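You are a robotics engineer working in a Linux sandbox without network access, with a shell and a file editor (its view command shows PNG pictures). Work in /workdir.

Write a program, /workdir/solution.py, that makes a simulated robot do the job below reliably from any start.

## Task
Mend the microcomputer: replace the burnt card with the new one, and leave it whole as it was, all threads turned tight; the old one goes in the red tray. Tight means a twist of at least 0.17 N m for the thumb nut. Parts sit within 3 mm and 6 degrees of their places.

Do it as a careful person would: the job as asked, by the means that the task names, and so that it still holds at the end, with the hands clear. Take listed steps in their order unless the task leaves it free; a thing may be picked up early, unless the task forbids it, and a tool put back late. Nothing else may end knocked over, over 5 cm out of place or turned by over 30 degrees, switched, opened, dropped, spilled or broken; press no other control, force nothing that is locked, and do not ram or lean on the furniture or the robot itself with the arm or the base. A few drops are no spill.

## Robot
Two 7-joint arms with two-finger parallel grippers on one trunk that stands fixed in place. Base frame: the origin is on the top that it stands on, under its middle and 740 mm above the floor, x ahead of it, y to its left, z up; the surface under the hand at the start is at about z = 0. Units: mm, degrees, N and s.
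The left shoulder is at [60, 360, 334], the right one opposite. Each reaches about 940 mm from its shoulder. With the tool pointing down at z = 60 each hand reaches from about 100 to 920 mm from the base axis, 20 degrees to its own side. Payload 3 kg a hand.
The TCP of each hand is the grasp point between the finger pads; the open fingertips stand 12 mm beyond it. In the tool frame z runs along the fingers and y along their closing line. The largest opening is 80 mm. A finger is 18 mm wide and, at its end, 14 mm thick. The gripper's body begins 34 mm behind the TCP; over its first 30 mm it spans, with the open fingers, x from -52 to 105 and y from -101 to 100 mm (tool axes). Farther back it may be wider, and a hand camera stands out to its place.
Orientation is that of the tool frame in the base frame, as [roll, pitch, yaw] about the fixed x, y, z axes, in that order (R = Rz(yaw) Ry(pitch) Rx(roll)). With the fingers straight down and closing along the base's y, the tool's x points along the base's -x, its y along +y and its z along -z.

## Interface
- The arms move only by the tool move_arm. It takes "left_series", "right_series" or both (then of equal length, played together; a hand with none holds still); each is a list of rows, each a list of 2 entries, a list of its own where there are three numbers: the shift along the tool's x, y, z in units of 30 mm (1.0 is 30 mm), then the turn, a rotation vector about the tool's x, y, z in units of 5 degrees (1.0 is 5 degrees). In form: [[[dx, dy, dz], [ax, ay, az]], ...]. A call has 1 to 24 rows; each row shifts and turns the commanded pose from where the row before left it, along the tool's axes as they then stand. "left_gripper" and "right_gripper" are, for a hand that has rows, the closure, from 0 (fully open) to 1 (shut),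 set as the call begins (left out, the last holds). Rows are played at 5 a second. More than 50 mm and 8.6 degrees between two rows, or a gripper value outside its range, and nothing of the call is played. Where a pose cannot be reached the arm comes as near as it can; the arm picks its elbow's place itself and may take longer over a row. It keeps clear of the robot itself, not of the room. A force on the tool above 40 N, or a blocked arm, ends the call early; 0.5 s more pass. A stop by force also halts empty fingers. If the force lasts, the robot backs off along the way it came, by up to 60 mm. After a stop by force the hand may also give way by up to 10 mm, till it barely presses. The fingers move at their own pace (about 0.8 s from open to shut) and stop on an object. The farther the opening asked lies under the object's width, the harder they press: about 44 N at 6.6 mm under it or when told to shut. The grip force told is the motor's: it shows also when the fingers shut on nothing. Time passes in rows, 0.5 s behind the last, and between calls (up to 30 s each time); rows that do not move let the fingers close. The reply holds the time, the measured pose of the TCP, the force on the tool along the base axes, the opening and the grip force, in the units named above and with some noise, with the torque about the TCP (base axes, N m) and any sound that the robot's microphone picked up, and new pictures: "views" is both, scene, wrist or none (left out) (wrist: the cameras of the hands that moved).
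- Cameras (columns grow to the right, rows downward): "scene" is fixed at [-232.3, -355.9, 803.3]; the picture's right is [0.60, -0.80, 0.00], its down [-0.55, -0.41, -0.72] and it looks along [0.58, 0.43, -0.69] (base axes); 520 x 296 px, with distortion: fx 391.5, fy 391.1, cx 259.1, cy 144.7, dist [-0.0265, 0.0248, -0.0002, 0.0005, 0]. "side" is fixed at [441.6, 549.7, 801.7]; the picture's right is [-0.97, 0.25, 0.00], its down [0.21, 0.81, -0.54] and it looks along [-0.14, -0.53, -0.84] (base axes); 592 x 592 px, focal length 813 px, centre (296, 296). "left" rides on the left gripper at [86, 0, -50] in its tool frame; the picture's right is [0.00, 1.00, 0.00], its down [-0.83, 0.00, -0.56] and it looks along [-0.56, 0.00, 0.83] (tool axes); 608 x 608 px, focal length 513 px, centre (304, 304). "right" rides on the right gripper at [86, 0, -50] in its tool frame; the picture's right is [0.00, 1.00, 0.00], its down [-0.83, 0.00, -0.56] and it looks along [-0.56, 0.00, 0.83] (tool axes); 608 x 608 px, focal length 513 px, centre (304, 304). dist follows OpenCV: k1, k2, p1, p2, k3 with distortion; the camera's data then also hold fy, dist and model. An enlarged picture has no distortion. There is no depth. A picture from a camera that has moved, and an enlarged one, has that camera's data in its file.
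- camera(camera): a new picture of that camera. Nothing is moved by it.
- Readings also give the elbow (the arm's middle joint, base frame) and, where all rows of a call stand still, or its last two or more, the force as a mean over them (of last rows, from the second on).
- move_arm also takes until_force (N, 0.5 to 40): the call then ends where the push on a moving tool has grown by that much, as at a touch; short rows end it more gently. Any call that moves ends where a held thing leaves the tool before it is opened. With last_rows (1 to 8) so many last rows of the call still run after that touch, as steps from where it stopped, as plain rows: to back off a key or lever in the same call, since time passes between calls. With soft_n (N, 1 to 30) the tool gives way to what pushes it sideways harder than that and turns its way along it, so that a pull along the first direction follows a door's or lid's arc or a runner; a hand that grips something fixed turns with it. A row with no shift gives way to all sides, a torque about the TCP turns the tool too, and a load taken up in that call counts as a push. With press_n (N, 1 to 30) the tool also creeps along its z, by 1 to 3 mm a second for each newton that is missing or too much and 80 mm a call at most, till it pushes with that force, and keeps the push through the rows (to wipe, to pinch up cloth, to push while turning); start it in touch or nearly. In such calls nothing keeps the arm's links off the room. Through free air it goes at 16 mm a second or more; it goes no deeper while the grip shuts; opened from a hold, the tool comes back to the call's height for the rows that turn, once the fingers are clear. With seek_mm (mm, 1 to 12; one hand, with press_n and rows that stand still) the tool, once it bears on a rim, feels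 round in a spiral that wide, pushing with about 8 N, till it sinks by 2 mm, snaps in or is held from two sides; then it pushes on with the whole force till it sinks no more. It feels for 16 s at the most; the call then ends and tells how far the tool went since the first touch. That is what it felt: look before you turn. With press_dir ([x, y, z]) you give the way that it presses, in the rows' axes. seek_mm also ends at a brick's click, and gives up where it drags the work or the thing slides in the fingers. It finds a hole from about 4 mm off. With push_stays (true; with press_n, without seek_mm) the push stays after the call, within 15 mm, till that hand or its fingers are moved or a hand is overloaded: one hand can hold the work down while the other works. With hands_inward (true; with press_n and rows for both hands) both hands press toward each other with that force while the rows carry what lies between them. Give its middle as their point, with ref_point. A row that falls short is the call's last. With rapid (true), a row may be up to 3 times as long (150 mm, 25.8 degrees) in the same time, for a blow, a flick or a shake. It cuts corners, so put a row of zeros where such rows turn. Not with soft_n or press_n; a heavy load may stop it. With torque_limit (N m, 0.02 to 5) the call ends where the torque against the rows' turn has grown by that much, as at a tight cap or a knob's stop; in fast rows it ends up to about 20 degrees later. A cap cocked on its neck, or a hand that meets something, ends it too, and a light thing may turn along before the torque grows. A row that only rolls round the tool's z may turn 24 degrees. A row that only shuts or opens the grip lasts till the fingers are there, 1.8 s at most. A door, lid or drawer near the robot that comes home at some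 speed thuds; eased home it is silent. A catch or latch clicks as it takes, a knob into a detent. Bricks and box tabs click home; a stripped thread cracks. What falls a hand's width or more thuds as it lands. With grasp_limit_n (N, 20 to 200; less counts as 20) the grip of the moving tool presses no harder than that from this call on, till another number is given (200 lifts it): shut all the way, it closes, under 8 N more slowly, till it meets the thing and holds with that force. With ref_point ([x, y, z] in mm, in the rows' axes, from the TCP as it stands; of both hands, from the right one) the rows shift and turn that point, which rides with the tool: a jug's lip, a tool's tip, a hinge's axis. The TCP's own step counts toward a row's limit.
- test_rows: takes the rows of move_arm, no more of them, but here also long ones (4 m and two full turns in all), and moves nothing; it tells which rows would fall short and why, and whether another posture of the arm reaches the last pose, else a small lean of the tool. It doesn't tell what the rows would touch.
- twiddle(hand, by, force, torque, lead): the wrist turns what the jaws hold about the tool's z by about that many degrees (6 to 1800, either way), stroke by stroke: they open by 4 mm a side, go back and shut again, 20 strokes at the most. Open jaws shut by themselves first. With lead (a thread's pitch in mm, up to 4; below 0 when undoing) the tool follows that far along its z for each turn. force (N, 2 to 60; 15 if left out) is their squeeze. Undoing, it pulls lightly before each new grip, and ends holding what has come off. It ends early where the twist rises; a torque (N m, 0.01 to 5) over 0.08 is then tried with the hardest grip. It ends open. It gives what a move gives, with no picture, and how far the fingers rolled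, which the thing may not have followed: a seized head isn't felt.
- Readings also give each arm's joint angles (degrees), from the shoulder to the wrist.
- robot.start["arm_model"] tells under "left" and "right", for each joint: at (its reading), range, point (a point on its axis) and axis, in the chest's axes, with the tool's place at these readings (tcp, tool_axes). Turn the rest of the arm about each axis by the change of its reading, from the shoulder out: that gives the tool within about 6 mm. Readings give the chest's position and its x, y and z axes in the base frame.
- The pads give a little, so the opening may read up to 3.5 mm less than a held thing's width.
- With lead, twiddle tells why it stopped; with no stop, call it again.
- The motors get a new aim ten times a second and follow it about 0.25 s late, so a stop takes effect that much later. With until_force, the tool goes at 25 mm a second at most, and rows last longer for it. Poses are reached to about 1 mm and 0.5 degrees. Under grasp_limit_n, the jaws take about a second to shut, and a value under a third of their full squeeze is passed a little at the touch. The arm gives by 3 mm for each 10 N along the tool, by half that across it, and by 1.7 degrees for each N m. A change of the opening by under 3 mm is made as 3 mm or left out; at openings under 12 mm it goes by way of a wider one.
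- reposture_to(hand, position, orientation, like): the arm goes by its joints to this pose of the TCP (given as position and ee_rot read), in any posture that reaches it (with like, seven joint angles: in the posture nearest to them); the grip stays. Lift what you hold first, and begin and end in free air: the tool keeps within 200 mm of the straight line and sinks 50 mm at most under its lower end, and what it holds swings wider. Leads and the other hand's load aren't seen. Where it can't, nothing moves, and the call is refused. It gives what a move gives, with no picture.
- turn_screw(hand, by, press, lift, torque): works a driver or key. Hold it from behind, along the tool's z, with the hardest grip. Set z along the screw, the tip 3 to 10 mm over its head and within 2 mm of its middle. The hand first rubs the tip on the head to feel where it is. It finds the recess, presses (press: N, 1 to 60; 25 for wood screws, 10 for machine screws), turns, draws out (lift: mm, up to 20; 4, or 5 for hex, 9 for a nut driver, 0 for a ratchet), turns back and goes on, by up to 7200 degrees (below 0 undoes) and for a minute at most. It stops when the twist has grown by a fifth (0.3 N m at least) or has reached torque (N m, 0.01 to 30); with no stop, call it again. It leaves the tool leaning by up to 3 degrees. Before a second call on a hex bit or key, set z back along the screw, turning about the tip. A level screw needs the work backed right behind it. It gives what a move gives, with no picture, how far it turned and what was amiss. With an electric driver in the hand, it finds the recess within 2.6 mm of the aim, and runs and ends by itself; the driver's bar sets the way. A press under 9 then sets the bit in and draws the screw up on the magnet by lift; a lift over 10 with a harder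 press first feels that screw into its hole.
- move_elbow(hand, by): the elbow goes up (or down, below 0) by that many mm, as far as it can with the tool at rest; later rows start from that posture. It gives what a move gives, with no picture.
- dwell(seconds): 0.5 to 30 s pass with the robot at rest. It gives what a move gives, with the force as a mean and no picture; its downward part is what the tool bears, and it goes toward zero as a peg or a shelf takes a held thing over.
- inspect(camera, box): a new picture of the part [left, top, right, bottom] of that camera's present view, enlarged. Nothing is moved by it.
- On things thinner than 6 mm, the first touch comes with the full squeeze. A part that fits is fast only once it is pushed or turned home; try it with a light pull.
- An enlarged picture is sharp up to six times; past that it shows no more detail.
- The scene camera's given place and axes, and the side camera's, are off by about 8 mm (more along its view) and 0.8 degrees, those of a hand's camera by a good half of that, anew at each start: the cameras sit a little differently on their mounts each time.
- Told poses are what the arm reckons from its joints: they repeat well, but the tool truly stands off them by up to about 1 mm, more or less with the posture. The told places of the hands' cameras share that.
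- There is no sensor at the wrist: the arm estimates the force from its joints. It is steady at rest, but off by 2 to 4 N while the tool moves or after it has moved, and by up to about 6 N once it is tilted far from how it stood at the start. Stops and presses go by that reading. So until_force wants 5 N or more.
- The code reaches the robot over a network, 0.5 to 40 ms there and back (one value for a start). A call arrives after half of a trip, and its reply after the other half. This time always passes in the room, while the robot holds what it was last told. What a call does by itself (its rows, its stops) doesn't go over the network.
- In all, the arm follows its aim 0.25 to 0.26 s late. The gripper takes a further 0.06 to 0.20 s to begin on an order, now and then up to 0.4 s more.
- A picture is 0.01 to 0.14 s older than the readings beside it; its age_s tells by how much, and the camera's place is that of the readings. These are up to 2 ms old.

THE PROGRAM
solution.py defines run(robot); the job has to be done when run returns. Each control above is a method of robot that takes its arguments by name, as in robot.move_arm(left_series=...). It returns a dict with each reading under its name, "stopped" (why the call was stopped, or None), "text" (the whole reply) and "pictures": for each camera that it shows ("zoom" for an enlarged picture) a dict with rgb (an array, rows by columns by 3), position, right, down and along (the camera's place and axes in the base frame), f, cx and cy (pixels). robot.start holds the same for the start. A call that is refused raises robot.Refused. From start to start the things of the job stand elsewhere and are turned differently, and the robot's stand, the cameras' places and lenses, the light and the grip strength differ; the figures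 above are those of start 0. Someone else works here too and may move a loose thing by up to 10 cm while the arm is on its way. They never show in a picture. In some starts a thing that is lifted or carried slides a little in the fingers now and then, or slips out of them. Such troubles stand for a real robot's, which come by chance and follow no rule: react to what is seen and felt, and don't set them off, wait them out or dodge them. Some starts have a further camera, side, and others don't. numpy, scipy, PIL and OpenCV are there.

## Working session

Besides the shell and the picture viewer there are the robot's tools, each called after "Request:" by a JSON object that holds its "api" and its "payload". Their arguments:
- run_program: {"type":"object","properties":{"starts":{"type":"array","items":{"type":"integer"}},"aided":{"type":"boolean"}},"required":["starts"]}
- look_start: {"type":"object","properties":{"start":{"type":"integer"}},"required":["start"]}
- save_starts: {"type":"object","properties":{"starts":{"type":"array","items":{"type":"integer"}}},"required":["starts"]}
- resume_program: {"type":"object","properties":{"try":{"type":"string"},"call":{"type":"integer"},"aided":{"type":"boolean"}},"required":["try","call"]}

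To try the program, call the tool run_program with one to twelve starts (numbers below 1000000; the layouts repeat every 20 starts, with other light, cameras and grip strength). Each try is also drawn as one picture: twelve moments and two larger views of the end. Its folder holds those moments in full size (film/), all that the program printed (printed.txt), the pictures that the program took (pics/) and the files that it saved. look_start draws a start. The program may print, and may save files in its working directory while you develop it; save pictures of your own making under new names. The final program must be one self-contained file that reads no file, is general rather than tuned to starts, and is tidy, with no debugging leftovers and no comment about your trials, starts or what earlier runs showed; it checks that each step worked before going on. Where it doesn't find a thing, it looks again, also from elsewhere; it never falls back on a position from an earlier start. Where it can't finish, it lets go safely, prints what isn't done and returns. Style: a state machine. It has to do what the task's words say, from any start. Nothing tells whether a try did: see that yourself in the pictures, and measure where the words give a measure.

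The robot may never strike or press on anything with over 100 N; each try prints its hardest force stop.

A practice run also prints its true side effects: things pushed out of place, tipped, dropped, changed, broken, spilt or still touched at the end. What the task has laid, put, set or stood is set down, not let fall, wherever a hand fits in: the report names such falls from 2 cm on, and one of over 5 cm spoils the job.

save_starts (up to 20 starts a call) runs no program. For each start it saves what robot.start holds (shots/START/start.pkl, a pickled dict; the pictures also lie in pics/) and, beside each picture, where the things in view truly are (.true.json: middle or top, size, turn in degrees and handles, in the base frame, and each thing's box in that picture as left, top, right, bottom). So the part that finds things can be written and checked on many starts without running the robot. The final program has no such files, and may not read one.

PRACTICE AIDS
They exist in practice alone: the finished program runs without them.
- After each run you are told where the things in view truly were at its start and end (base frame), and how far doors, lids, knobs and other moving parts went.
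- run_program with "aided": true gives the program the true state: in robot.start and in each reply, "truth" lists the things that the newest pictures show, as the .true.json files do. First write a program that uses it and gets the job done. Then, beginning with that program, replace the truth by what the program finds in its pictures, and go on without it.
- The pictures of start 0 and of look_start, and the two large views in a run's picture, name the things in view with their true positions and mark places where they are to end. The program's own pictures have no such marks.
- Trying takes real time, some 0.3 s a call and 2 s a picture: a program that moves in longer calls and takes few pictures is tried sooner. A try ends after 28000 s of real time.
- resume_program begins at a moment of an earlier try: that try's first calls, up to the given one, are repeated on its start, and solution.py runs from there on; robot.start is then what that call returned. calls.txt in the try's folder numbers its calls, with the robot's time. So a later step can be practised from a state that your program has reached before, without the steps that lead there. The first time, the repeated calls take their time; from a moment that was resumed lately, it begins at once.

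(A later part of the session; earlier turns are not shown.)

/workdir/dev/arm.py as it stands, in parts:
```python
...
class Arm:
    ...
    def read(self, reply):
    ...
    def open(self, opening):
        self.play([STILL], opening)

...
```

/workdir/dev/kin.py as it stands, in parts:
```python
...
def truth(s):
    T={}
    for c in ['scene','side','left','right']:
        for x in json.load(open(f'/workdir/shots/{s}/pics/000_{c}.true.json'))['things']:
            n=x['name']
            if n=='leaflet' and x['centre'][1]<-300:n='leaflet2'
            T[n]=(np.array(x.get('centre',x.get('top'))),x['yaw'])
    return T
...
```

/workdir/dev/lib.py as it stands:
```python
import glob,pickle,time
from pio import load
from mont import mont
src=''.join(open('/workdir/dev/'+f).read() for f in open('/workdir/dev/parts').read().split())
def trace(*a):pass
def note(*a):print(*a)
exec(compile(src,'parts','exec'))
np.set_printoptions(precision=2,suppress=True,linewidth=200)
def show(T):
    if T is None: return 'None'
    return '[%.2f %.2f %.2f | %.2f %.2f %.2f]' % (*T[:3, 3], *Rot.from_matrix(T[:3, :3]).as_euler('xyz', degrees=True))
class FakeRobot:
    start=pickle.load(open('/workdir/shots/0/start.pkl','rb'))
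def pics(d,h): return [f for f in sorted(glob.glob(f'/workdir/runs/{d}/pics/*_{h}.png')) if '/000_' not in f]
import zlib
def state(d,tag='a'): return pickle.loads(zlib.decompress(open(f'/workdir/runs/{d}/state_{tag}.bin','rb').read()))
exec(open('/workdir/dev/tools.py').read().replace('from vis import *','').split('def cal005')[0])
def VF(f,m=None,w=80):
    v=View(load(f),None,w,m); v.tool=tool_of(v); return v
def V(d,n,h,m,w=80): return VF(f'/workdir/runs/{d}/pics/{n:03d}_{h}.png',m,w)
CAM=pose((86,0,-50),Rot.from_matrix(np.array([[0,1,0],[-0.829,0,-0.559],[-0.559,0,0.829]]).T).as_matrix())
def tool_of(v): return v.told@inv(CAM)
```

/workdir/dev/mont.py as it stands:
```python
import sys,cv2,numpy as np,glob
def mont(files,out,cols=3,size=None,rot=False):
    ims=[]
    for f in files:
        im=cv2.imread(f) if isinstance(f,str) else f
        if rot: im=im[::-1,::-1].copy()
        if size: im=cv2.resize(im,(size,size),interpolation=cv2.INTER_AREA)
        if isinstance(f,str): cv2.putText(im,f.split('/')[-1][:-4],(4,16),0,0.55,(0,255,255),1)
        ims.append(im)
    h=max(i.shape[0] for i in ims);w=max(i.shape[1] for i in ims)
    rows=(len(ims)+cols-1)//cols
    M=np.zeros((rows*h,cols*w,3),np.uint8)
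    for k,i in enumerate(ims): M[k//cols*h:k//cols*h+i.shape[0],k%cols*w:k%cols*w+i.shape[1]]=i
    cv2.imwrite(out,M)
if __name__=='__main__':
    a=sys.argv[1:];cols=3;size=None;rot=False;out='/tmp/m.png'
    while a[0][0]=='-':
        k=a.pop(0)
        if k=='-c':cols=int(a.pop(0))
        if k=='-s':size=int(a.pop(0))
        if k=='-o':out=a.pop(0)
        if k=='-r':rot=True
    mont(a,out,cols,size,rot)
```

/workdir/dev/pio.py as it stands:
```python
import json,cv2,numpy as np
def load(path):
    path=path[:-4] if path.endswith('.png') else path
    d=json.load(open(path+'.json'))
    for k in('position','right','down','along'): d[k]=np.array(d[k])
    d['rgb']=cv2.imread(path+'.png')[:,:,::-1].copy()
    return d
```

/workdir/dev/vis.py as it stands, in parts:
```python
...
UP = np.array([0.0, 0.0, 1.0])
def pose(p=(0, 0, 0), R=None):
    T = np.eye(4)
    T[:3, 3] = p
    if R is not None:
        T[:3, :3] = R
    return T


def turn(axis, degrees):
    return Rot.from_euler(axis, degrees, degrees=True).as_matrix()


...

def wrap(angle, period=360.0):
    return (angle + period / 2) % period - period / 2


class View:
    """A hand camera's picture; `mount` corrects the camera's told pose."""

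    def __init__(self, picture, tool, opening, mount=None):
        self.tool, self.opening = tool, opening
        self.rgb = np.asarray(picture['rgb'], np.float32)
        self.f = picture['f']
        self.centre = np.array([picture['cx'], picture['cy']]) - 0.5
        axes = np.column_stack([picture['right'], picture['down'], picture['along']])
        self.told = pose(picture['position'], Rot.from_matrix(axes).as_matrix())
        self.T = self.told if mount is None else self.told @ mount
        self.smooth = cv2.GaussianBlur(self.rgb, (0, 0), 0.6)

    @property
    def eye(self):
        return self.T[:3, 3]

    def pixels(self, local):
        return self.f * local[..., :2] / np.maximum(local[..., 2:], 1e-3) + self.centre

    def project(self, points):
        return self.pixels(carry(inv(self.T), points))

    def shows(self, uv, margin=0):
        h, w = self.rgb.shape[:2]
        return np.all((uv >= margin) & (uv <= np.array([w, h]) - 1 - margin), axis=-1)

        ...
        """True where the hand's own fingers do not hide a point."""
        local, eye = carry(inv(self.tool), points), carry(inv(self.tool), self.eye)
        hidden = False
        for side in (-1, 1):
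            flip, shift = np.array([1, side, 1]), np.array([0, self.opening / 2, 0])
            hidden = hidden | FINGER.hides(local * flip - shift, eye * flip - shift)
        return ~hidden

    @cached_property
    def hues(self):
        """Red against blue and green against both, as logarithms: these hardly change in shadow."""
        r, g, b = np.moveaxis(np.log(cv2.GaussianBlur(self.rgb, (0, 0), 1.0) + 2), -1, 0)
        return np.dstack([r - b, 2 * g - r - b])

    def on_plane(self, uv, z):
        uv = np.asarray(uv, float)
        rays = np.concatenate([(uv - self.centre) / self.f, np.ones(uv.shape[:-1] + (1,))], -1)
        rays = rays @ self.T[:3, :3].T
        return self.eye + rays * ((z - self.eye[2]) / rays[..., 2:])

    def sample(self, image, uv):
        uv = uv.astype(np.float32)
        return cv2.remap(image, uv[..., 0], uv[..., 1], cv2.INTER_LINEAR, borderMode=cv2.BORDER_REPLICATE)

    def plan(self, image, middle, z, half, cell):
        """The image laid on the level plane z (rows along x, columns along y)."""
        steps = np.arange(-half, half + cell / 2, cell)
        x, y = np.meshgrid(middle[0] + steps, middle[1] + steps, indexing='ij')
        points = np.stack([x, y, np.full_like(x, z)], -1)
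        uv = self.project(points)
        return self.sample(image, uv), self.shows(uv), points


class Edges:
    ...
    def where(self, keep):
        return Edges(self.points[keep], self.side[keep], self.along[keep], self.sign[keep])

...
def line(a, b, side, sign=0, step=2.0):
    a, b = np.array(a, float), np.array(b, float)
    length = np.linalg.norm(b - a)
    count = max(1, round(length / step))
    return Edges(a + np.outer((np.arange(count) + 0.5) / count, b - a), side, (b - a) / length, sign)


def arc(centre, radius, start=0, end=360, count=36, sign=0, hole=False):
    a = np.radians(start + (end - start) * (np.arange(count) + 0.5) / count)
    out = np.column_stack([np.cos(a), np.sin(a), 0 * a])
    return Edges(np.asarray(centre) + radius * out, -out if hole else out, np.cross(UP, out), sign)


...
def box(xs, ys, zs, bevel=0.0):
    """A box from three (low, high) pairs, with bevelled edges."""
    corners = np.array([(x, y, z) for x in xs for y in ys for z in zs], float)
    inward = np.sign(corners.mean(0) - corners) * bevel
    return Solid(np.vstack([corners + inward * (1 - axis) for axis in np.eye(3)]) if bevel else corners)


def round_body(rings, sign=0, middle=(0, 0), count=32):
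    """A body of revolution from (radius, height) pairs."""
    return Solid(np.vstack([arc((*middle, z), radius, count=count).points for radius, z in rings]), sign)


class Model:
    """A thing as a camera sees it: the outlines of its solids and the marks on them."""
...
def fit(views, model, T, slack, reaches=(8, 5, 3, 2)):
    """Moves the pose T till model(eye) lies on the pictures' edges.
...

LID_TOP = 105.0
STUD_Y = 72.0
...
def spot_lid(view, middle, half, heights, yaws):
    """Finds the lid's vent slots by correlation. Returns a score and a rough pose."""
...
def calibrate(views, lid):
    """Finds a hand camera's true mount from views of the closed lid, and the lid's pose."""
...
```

View /tmp/m.png

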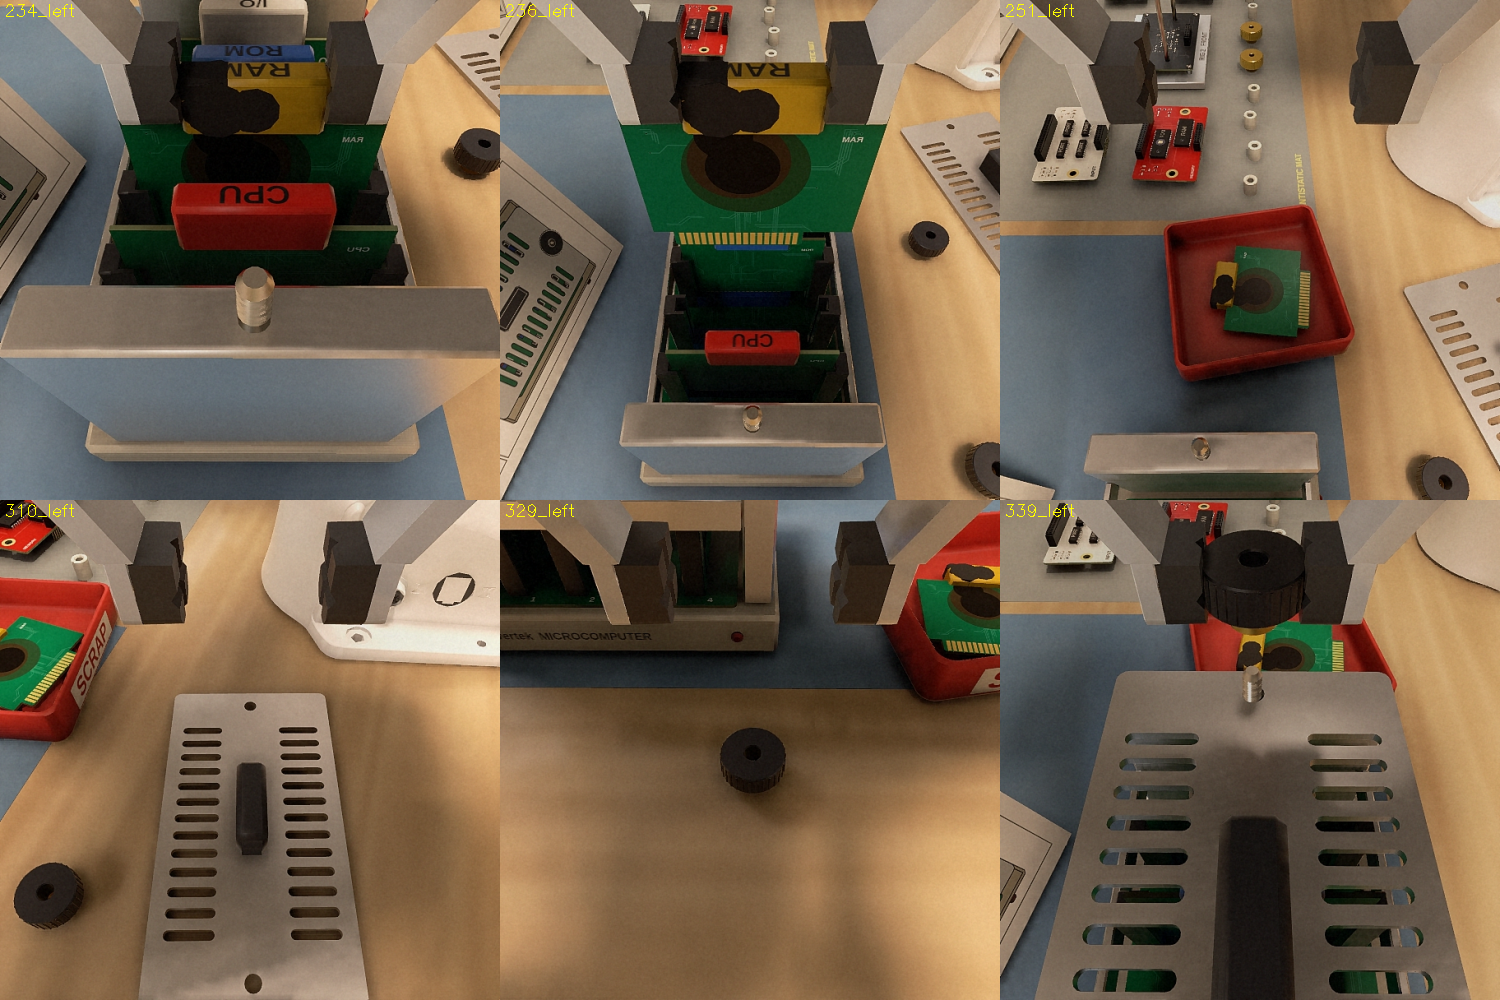

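```bash
cd /workdir/dev && python - <<'E'
import re
s=open('vis.py').read()
s=s.replace('''def wrap(angle, period=360.0):
    return (angle + period / 2) % period - period / 2
''','''def wrap(angle, period=360.0):
    return (angle + period / 2) % period - period / 2


def raised(T, by):
    return pose((0, 0, by)) @ T


def carry_each(poses, points):
    """The points as each of several poses puts them: (poses, points, 3)."""
    poses = np.asarray(poses)
    return points @ poses[:, :3, :3].transpose(0, 2, 1) + poses[:, None, :3, 3]


def block(xs, ys, zs, step=10.0):
    """Points that fill a box given by three (low, high) pairs."""
    axes = [np.linspace(low, high, int(np.ceil((high - low) / step)) + 1) for low, high in (xs, ys, zs)]
    return np.stack(np.meshgrid(*axes, indexing='ij'), -1).reshape(-1, 3)


def ramp(values, zero, one):
    return np.clip((values - zero) / (one - zero), 0, 1)
''')
s=s.replace('''    def on_plane(self, uv, z):''','''    @cached_property
    def colours(self):
        """How well each pixel answers to some named colours, from 0 to 1."""
        warm, green = np.moveaxis(self.hues, -1, 0)
        grey = cv2.GaussianBlur(self.rgb.mean(2), (0, 0), 1.0) + 5
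        around = cv2.morphologyEx(grey, cv2.MORPH_CLOSE, np.ones((self.span(45),) * 2, np.uint8))
        red, dark = ramp(green, -0.3, -0.55) * ramp(warm, 0.6, 0.9), ramp(grey / around, 0.8, 0.55)
        board = ramp(green, 0.25, 0.5) * ramp(warm, 0.45, 0.2)
        return {'yellow': ramp(green, 0.28, 0.5) * ramp(warm, 0.45, 0.7), 'red': red, 'not red': 1 - red,
                'green': board, 'board': np.maximum(board, 0.7 * ramp(grey, 50, 35)),
                'dark': dark * ramp(np.abs(green), 0.5, 0.25), 'not dark': 1 - dark}

    def span(self, size):
        """About how many pixels a length on the bench covers."""
        return int(np.clip(size * self.f / self.eye[2], 3, 300)) | 1

    def on_plane(self, uv, z):''')
a=s.index('LID_TOP = 105.0')
open('vis.py','w').write(s[:a].rstrip()+'\n')
open('lidvis.py','w').write('\n\n'+s[a:])
E
cat > things.py <<'E'


def blobs(view, colour, size, count=8):
    """The middles of the picture's best patches of a colour and about this size (mm)."""
    span = view.span(size)
    level = cv2.GaussianBlur(cv2.blur(view.colours[colour], (span, span)), (0, 0), span / 8)
    found = []
    while len(found) < count and level.max() > 0.25:
        row, column = np.unravel_index(level.argmax(), level.shape)
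        found.append((column, row))
        cv2.circle(level, (int(column), int(row)), span, 0, -1)
    return np.array(found, float).reshape(-1, 2)


def painted(views, poses, paint):
    """How well the pictures' colours agree with a thing at each of several poses, from 0 to 1."""
    scores = []
    for view in views:
        for colour, points in paint:
            uv = view.project(carry_each(poses, points))
            scores.append(np.where(view.shows(uv), view.sample(view.colours[colour], uv), 0.3).mean(1))
    return np.prod(np.add(scores, 0.02), 0) ** (1 / len(scores))


class Thing:
    """A part of the job: how it looks, how it may lie, and where it was last seen (T)."""
    slack = (3, 3, 2, 2, 2, 4)

    def __init__(self, name):
        self.name, self.T = name, None

    def guesses(self, views, floors):
        """Rough poses with their scores, best first; one for each way of lying at each patch of its colour."""
        colour, points = self.paint[0]
        found = []
        for uv in blobs(views[0], colour, self.size):
            for R, yaws in self.rests:
                height = -((self.cloud - points.mean(0)) @ R[2]).min()
                middles = np.array([views[0].on_plane(uv, floor + height) for floor in floors])
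                middles = (middles[:, None] + self.size * block((-0.2, 0.2), (-0.2, 0.2), (0, 0), 0.1)).reshape(-1, 3)
                turns = np.array([pose(R=turn('z', yaw) @ R) @ pose(-points.mean(0)) for yaw in yaws])
                poses = np.repeat(turns, len(middles), 0)
                poses[:, :3, 3] += np.tile(middles, (len(turns), 1))
                scores = painted(views, poses, self.paint)
                found.append((scores.max(), poses[scores.argmax()]))
        return sorted(found, key=lambda guess: -guess[0])

    def refit(self, views, T, reaches=(12, 6, 3, 2)):
        return fit(views, self.model, T, self.slack, reaches)


class Tray(Thing):
    cloud = np.vstack([block((x, x), (-57, 57), (0, 26)) for x in (-57, 57)]
                      + [block((-57, 57), (y, y), (0, 26)) for y in (-57, 57)])
    model = Model([box((-57.5, 57.5), (-57.5, 57.5), (0, 26), 2)])
    paint = [('red', block((-53, 53), (-53, 53), (24, 24), 13)),
             ('not red', np.vstack([line(*np.c_[ends, [26, 26]], UP, step=12).points for ends in
                                    64 * np.array([[(1, 1), (1, -1)], [(1, -1), (-1, -1)], [(-1, -1), (-1, 1)], [(-1, 1), (1, 1)]])]))]
    size, rests, slack = 90, [(np.eye(3), range(-45, 45, 5))], (4, 4, 0, 0, 0, 4)


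TAB = box((-18, 18), (-4.5, 4.5), (-16, 0), 1)
BOARD = box((-35, 35), (-0.8, 0.8), (-62, -12))
TONGUE = box((-17.5, 27.5), (-0.8, 0.8), (-70, -61))


class Card(Thing):
    """Its frame lies in the middle of the tab's top, with the chips toward -y."""
    cloud = np.vstack([block((-35, 35), (0, 0), (-70, -12)), block((-18, 18), (-4.5, 4.5), (0, 0))])
    model = Model([TAB, BOARD, TONGUE])
    paint = [('yellow', block((-16, 16), (-2.5, 2.5), (-14, -2), 5)),
             ('board', np.vstack([block((x, x), (0, 0), (-30, -15), 5) for x in (-31, -26, 26, 31)]
                                 + [block((-28, 28), (0, 0), (-58, -22), 14)]))]
    size = 14
    rests = [(turn('x', lean), range(0, 360, 8)) for lean in (0, 88, -88)]


NUT_HEAD = round_body(((11.5, 0), (12.7, -1), (12.55, -10), (11.5, -10.8)))
NUT_COLLAR = round_body(((7.2, -10), (7.2, -17)))


class Nut(Thing):
    """Its frame lies in the middle of its top."""
    cloud = np.vstack([arc((0, 0, z), radius, count=8).points for radius, z in ((12.6, 0), (12.6, -10.8), (7.2, -17))])
    model = Model([NUT_HEAD, NUT_COLLAR])
    paint = [('dark', np.vstack([arc((0, 0, z), radius, count=10).points for radius, z in ((10, -1), (10, -9), (5, -14))])),
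             ('not dark', arc((0, 0, -6), 24, count=20).points)]
    size, slack = 20, (3, 3, 2, 4, 4, 0)
    rests = [(turn('x', 0), [0]), (turn('x', 180), [0])] + [(turn('x', lean), range(0, 360, 15)) for lean in (49, 90)]
E
echo "vis.py lidvis.py things.py arm.py room.py" > parts
cat > /tmp/a.py <<'E'
import sys; sys.path.insert(0,'/workdir/dev')
from lib import *
from kin import truth
tray=Tray('t'); card=Card('c')
for d in sorted(glob.glob('/workdir/runs/008_*')):
    d=d.split('/')[-1]; s=int(d.split('start')[1])%20; T=truth(s)
    f=pics(d,'left'); vs=[VF(x) for x in f[:6]]
    sc,lid=spot_lid(vs[1],(230,15),150,[105],np.arange(-90,90,3.)); m,lid=calibrate(vs[3:6],lid)
    vs=[VF(x,m) for x in f[:3]]
    print(d,'tray',T['red tray'],'card',T['new card'])
    for th,fl in ((tray,[0]),(card,[3])):
        t0=time.time()
        g=sorted([(s_,T_,i) for i,v in enumerate(vs) for s_,T_ in th.guesses([v],fl)],key=lambda x:-x[0])
        for s_,T_,i in g[:3]:
            F,sh=th.refit([vs[i]],T_,(6,4,3,2))
            print('    ',th.name,i,'%.2f'%s_,show(T_),'->',show(F),'%.2f'%sh,'%.1fs'%(time.time()-t0))
E
python /tmp/a.py
```

```text
008_start21 tray (array([ 114., -157.,    4.]), 69.0) card (array([ 89., 186.,  41.]), -96.0)
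     t 2 1.02 [115.11 -156.42 0.00 | 0.00 0.00 -20.00] -> [112.91 -156.25 0.00 | 0.00 0.00 -20.88] 0.71 0.1s
     t 1 0.72 [126.86 -110.02 0.00 | 0.00 0.00 -15.00] -> [129.72 -110.83 0.00 | 0.00 0.00 -17.24] 0.28 0.1s
     t 1 0.64 [116.20 -159.30 0.00 | 0.00 0.00 -25.00] -> [116.91 -158.29 0.00 | 0.00 0.00 -20.87] 0.74 0.2s
     c 0 0.79 [90.13 185.38 73.00 | 0.00 0.00 0.00] -> [85.88 184.38 72.69 | 0.88 -2.66 -3.20] 0.66 0.3s
     c 0 0.72 [81.91 186.29 73.00 | 0.00 0.00 176.00] -> [85.90 183.74 71.44 | -1.03 -2.87 174.65] 0.66 0.3s
     c 0 0.68 [62.05 152.01 7.50 | -88.00 0.00 176.00] -> [59.32 152.72 5.15 | -88.92 1.27 173.08] 0.49 0.4s
008_start22 tray (array([213., -75.,   4.]), 79.0) card (array([241., 236.,  41.]), -92.0)
     t 2 1.02 [213.24 -73.33 0.00 | 0.00 0.00 -10.00] -> [212.87 -73.40 0.00 | 0.00 0.00 -11.07] 0.91 0.1s
     t 1 1.02 [214.91 -70.86 0.00 | 0.00 0.00 -10.00] -> [216.51 -73.61 0.00 | 0.00 0.00 -10.63] 0.64 0.1s
     t 2 0.59 [349.44 -262.27 -0.00 | 0.00 0.00 -5.00] -> [352.87 -262.67 -0.00 | 0.00 0.00 -6.31] 0.26 0.2s
     c 0 0.94 [245.75 239.03 73.00 | 0.00 0.00 176.00] -> [240.60 236.85 70.68 | 0.98 -0.39 175.83] 0.67 0.6s
     c 0 0.92 [237.16 239.09 73.00 | 0.00 0.00 0.00] -> [240.84 236.79 72.27 | 0.45 0.90 -2.65] 0.74 0.6s
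     c 0 0.76 [232.96 210.93 7.50 | 88.00 0.00 -8.00] -> [228.50 211.44 3.59 | 92.72 10.74 -8.67] 0.40 0.7s
008_start29 tray (array([ 161., -127.,    4.]), 100.0) card (array([198., 197.,  41.]), -109.0)
     t 2 1.02 [162.53 -127.23 0.00 | 0.00 0.00 10.00] -> [159.99 -127.14 0.00 | 0.00 0.00 9.65] 0.75 0.1s
     t 1 0.77 [156.49 -101.71 0.00 | 0.00 0.00 15.00] -> [157.95 -99.35 0.00 | 0.00 0.00 11.29] 0.28 0.1s
     t 1 0.63 [175.06 -149.71 0.00 | 0.00 0.00 -45.00] -> [175.70 -151.90 0.00 | 0.00 0.00 -46.41] 0.16 0.2s
     c 0 0.99 [197.68 200.54 73.00 | 0.00 0.00 160.00] -> [197.36 196.37 71.47 | -0.71 -2.99 159.79] 0.66 0.2s
     c 0 0.90 [179.40 167.15 7.50 | -88.00 0.00 160.00] -> [178.31 168.88 10.30 | -87.87 -2.53 158.25] 0.55 0.3s
     c 0 0.88 [179.93 166.98 7.50 | 88.00 -0.00 -16.00] -> [178.37 167.67 7.77 | 87.11 5.98 -20.39] 0.54 0.3s
008_start30 tray (array([174., -77.,   4.]), 93.0) card (array([144., 150.,  41.]), -61.0)
     t 1 1.02 [173.52 -76.69 -0.00 | 0.00 0.00 5.00] -> [171.71 -79.34 -0.00 | 0.00 0.00 2.77] 0.87 0.1s
     t 2 1.02 [174.07 -79.34 0.00 | 0.00 0.00 0.00] -> [171.65 -78.80 0.00 | 0.00 0.00 3.08] 0.85 0.1s
     t 2 0.63 [311.59 -248.80 -0.00 | 0.00 0.00 -5.00] -> [310.19 -247.52 -0.00 | 0.00 0.00 -3.98] 0.21 0.2s
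     c 0 0.84 [138.44 149.79 73.00 | 0.00 0.00 -152.00] -> [141.11 147.23 70.55 | -0.27 -6.72 -150.16] 0.70 0.5s
     c 0 0.80 [146.43 155.08 73.00 | 0.00 0.00 24.00] -> [144.80 156.51 72.82 | -5.43 -1.10 23.32] 0.59 0.6s
     c 2 0.77 [122.09 187.37 7.50 | 88.00 0.00 -152.00] -> [121.90 186.67 8.49 | 85.75 -0.61 -152.75] 0.59 0.6s
008_start33 tray (array([ 332., -161.,   13.]), -94.0) card (array([292., 207.,  41.]), -72.0)
     t 2 1.02 [331.54 -162.66 -0.00 | 0.00 0.00 -5.00] -> [332.34 -162.86 -0.00 | 0.00 0.00 -3.80] 0.77 0.1s
     t 1 0.76 [333.68 -155.70 0.00 | 0.00 0.00 0.00] -> [333.04 -158.41 0.00 | 0.00 0.00 -4.32] 0.75 0.1s
     t 1 0.68 [340.06 -104.18 0.00 | 0.00 0.00 -10.00] -> [338.42 -102.41 0.00 | 0.00 0.00 -6.21] 0.36 0.2s
     c 0 0.91 [286.96 205.47 73.00 | 0.00 0.00 -160.00] -> [292.24 205.03 74.08 | 0.21 -8.93 -165.33] 0.64 0.4s
     c 0 0.88 [294.77 208.52 73.00 | 0.00 0.00 16.00] -> [291.25 204.98 73.70 | -0.82 0.33 16.00] 0.75 0.4s
     c 1 0.70 [289.05 202.48 73.00 | 0.00 0.00 16.00] -> [292.43 206.26 73.12 | -1.21 1.72 17.55] 0.67 0.4s
008_start35 tray (array([ 140., -199.,    4.]), 114.0) card (array([128., 171.,  41.]), -86.0)
     t 2 1.02 [143.56 -199.95 0.00 | 0.00 0.00 25.00] -> [143.98 -201.46 0.00 | 0.00 0.00 27.17] 0.52 0.1s
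     t 2 0.52 [217.99 -333.27 0.00 | 0.00 0.00 -30.00] -> [217.23 -334.05 0.00 | 0.00 0.00 -30.12] 0.19 0.1s
     t 1 0.49 [144.41 -180.15 0.00 | 0.00 0.00 20.00] -> [142.57 -179.97 0.00 | 0.00 0.00 13.84] 0.15 0.2s
     c 0 0.97 [128.55 172.36 73.00 | 0.00 0.00 -176.00] -> [126.13 169.13 70.35 | -0.96 -2.07 -175.87] 0.66 0.3s
     c 0 0.86 [121.32 170.02 73.00 | 0.00 0.00 8.00] -> [125.65 168.65 69.53 | 1.11 1.69 3.87] 0.72 0.3s
     c 0 0.74 [105.13 135.49 7.50 | 88.00 0.00 0.00] -> [104.85 135.74 4.83 | 92.24 6.39 0.82] 0.41 0.3s
008_start38 tray (array([ 263., -102.,    4.]), 118.0) card (array([102., 117.,  41.]), -128.0)
     t 2 1.02 [262.60 -103.87 0.00 | 0.00 0.00 30.00] -> [262.58 -103.34 0.00 | 0.00 0.00 27.70] 0.95 0.1s
     t 1 0.94 [261.15 -101.85 0.00 | 0.00 0.00 25.00] -> [260.71 -104.76 0.00 | 0.00 0.00 27.63] 0.90 0.1s
     t 2 0.62 [262.93 -248.75 -0.00 | 0.00 0.00 -5.00] -> [258.22 -244.40 -0.00 | 0.00 0.00 -7.37] 0.20 0.1s
     c 0 0.97 [97.15 119.33 73.00 | 0.00 0.00 -40.00] -> [98.15 115.41 72.65 | 0.58 4.84 -42.01] 0.70 0.5s
     c 0 0.95 [59.78 80.52 7.50 | -88.00 0.00 136.00] -> [60.74 80.52 9.87 | -87.75 4.80 136.92] 0.39 0.5s
     c 0 0.94 [60.20 78.74 7.50 | 88.00 0.00 -40.00] -> [62.69 79.67 10.29 | 83.82 4.34 -41.53] 0.45 0.6s
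008_start39 tray (array([ 176., -107.,    4.]), 90.0) card (array([272., 271.,  41.]), -87.0)
     t 2 1.02 [177.53 -105.00 0.00 | 0.00 0.00 0.00] -> [176.23 -104.65 0.00 | 0.00 0.00 0.12] 0.80 0.1s
     t 1 0.92 [176.51 -98.62 0.00 | 0.00 0.00 0.00] -> [176.15 -99.67 0.00 | 0.00 0.00 -0.10] 0.77 0.1s
     t 1 0.69 [180.50 -50.34 0.00 | 0.00 0.00 0.00] -> [179.31 -56.56 0.00 | 0.00 0.00 4.33] 0.29 0.2s
     c 0 0.95 [270.38 274.43 73.00 | 0.00 0.00 -176.00] -> [271.31 272.21 75.57 | -0.10 -1.36 -177.77] 0.81 0.4s
     c 0 0.86 [264.58 273.59 73.00 | 0.00 0.00 8.00] -> [263.48 271.50 72.58 | -0.88 -1.10 6.08] 0.56 0.4s
     c 0 0.80 [263.14 249.25 7.50 | -88.00 -0.00 -176.00] -> [263.21 252.00 5.81 | -86.37 1.29 -176.25] 0.25 0.4s
```

```bash
cd /workdir/dev && python - <<'E'
import pickle,numpy as np
st=pickle.load(open('/workdir/shots/0/start.pkl','rb'))
print({k:v for k,v in st['arm_model']['left'].items()})
print(st['arm_model']['right']['range'])
print([k for k in st if k!='pictures'])
E
grep -h -o "heard[^|]*" ../runs/*/log.txt | sort | uniq -c; grep -h -i "twiddle\|fingers rolled" ../runs/013_*/log.txt | cut -c1-330 | head -8
P=../runs/011_start20/pics; python mont.py -r -c 4 -s 400 -o /tmp/m.png $P/238_left.png $P/242_left.png $P/249_left.png $P/278_right.png $P/302_right.png $P/319_left.png $P/326_left.png $P/373_left.png
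```

```text
{'at': [10.26, -0.94, 5.13, 126.18, 0.08, 54.76, 15.33], 'range': [[-164.0, 164.0], [-99.0, 99.0], [-164.0, 164.0], [6.0, 174.0], [-164.0, 164.0], [-33.0, 179.0], [-209.0, 119.0]], 'point': [[60.0, 360.0, 0.0], [60.0, 360.0, 0.0], [54.9, 360.9, 316.0], [134.4, 339.0, 317.3], [482.7, 243.4, 163.1], [482.7, 243.4, 163.1], [567.6, 220.1, 56.1]], 'axis': [[0.0, 0.0, -1.0], [0.1781, 0.984, 0.0], [0.0162, -0.0029, -0.9999], [0.2654, 0.9641, 0.0015], [-0.7876, 0.2159, 0.5771], [0.2646, 0.9644, 0.0004], [0.0001, -0.0004, 1.0]], 'slides': [False, False, False, False, False, False, False], 'tcp': [567.6, 220.2, -43.9], 'tool_axes': [[-1.0, 0.0003, 0.0001], [0.0003, 1.0, 0.0004], [-0.0001, 0.0004, -1.0]]}
[[-164.0, 164.0], [-99.0, 99.0], [-164.0, 164.0], [6.0, 174.0], [-164.0, 164.0], [-33.0, 179.0], [-209.0, 119.0]]
['stopped', 'text', 't', 'left_position', 'left_ee_rot', 'left_wrist_force', 'left_ft_torque', 'left_width', 'left_grasp_force', 'left_joint angles', 'left_elbow', 'right_position', 'right_ee_rot', 'right_wrist_force', 'right_ft_torque', 'right_width', 'right_grasp_force', 'right_joint angles', 'right_elbow', 'chest position', 'chest axes', 'arm_model']
      3 heard: pop
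      1 heard: thud 
  #21 t70.9 L all<guarded p[226.5 -81.2 118.2] y-157.6 F[1.3, -1.0, -1.5] T[0.28, -0.03, -0.11] w37.0 g0 q[24, 14, 42, 142, -19, 28, -74] stops so far: 1, the hardest at 40 N | fingers rolled: 199.0 | strokes: 5 | stopped: it turns too hard, or the strokes slip, at about 0.65 N m
fingers rolled: 199.0
  #23 t108.8 L all<guarded p[222.1 -82.0 118.7] y-168.4 F[2.3, -0.4, -0.1] T[0.21, 0.27, -0.09] w38.0 g0 q[20, 15, 46, 142, -22, 29, -82] stops so far: 1, the hardest at 40 N | fingers rolled: 180.0 | strokes: 5 | stopped: it turns too hard, or the strokes slip, at about 0.54 N m
fingers rolled: 180.0
  #25 t147.7 L all<guarded p[222.4 -79.7 118.0] y-189.1 F[0.1, 0.0, -0.1] T[0.11, -0.18, -0.01] w0.0 g30 q[15, 16, 51, 142, -27, 29, -99] stops so far: 1, the hardest at 40 N | fingers rolled: 236.0 | strokes: 3 | stopped: the grip shut on nothing
fingers rolled: 236.0
```

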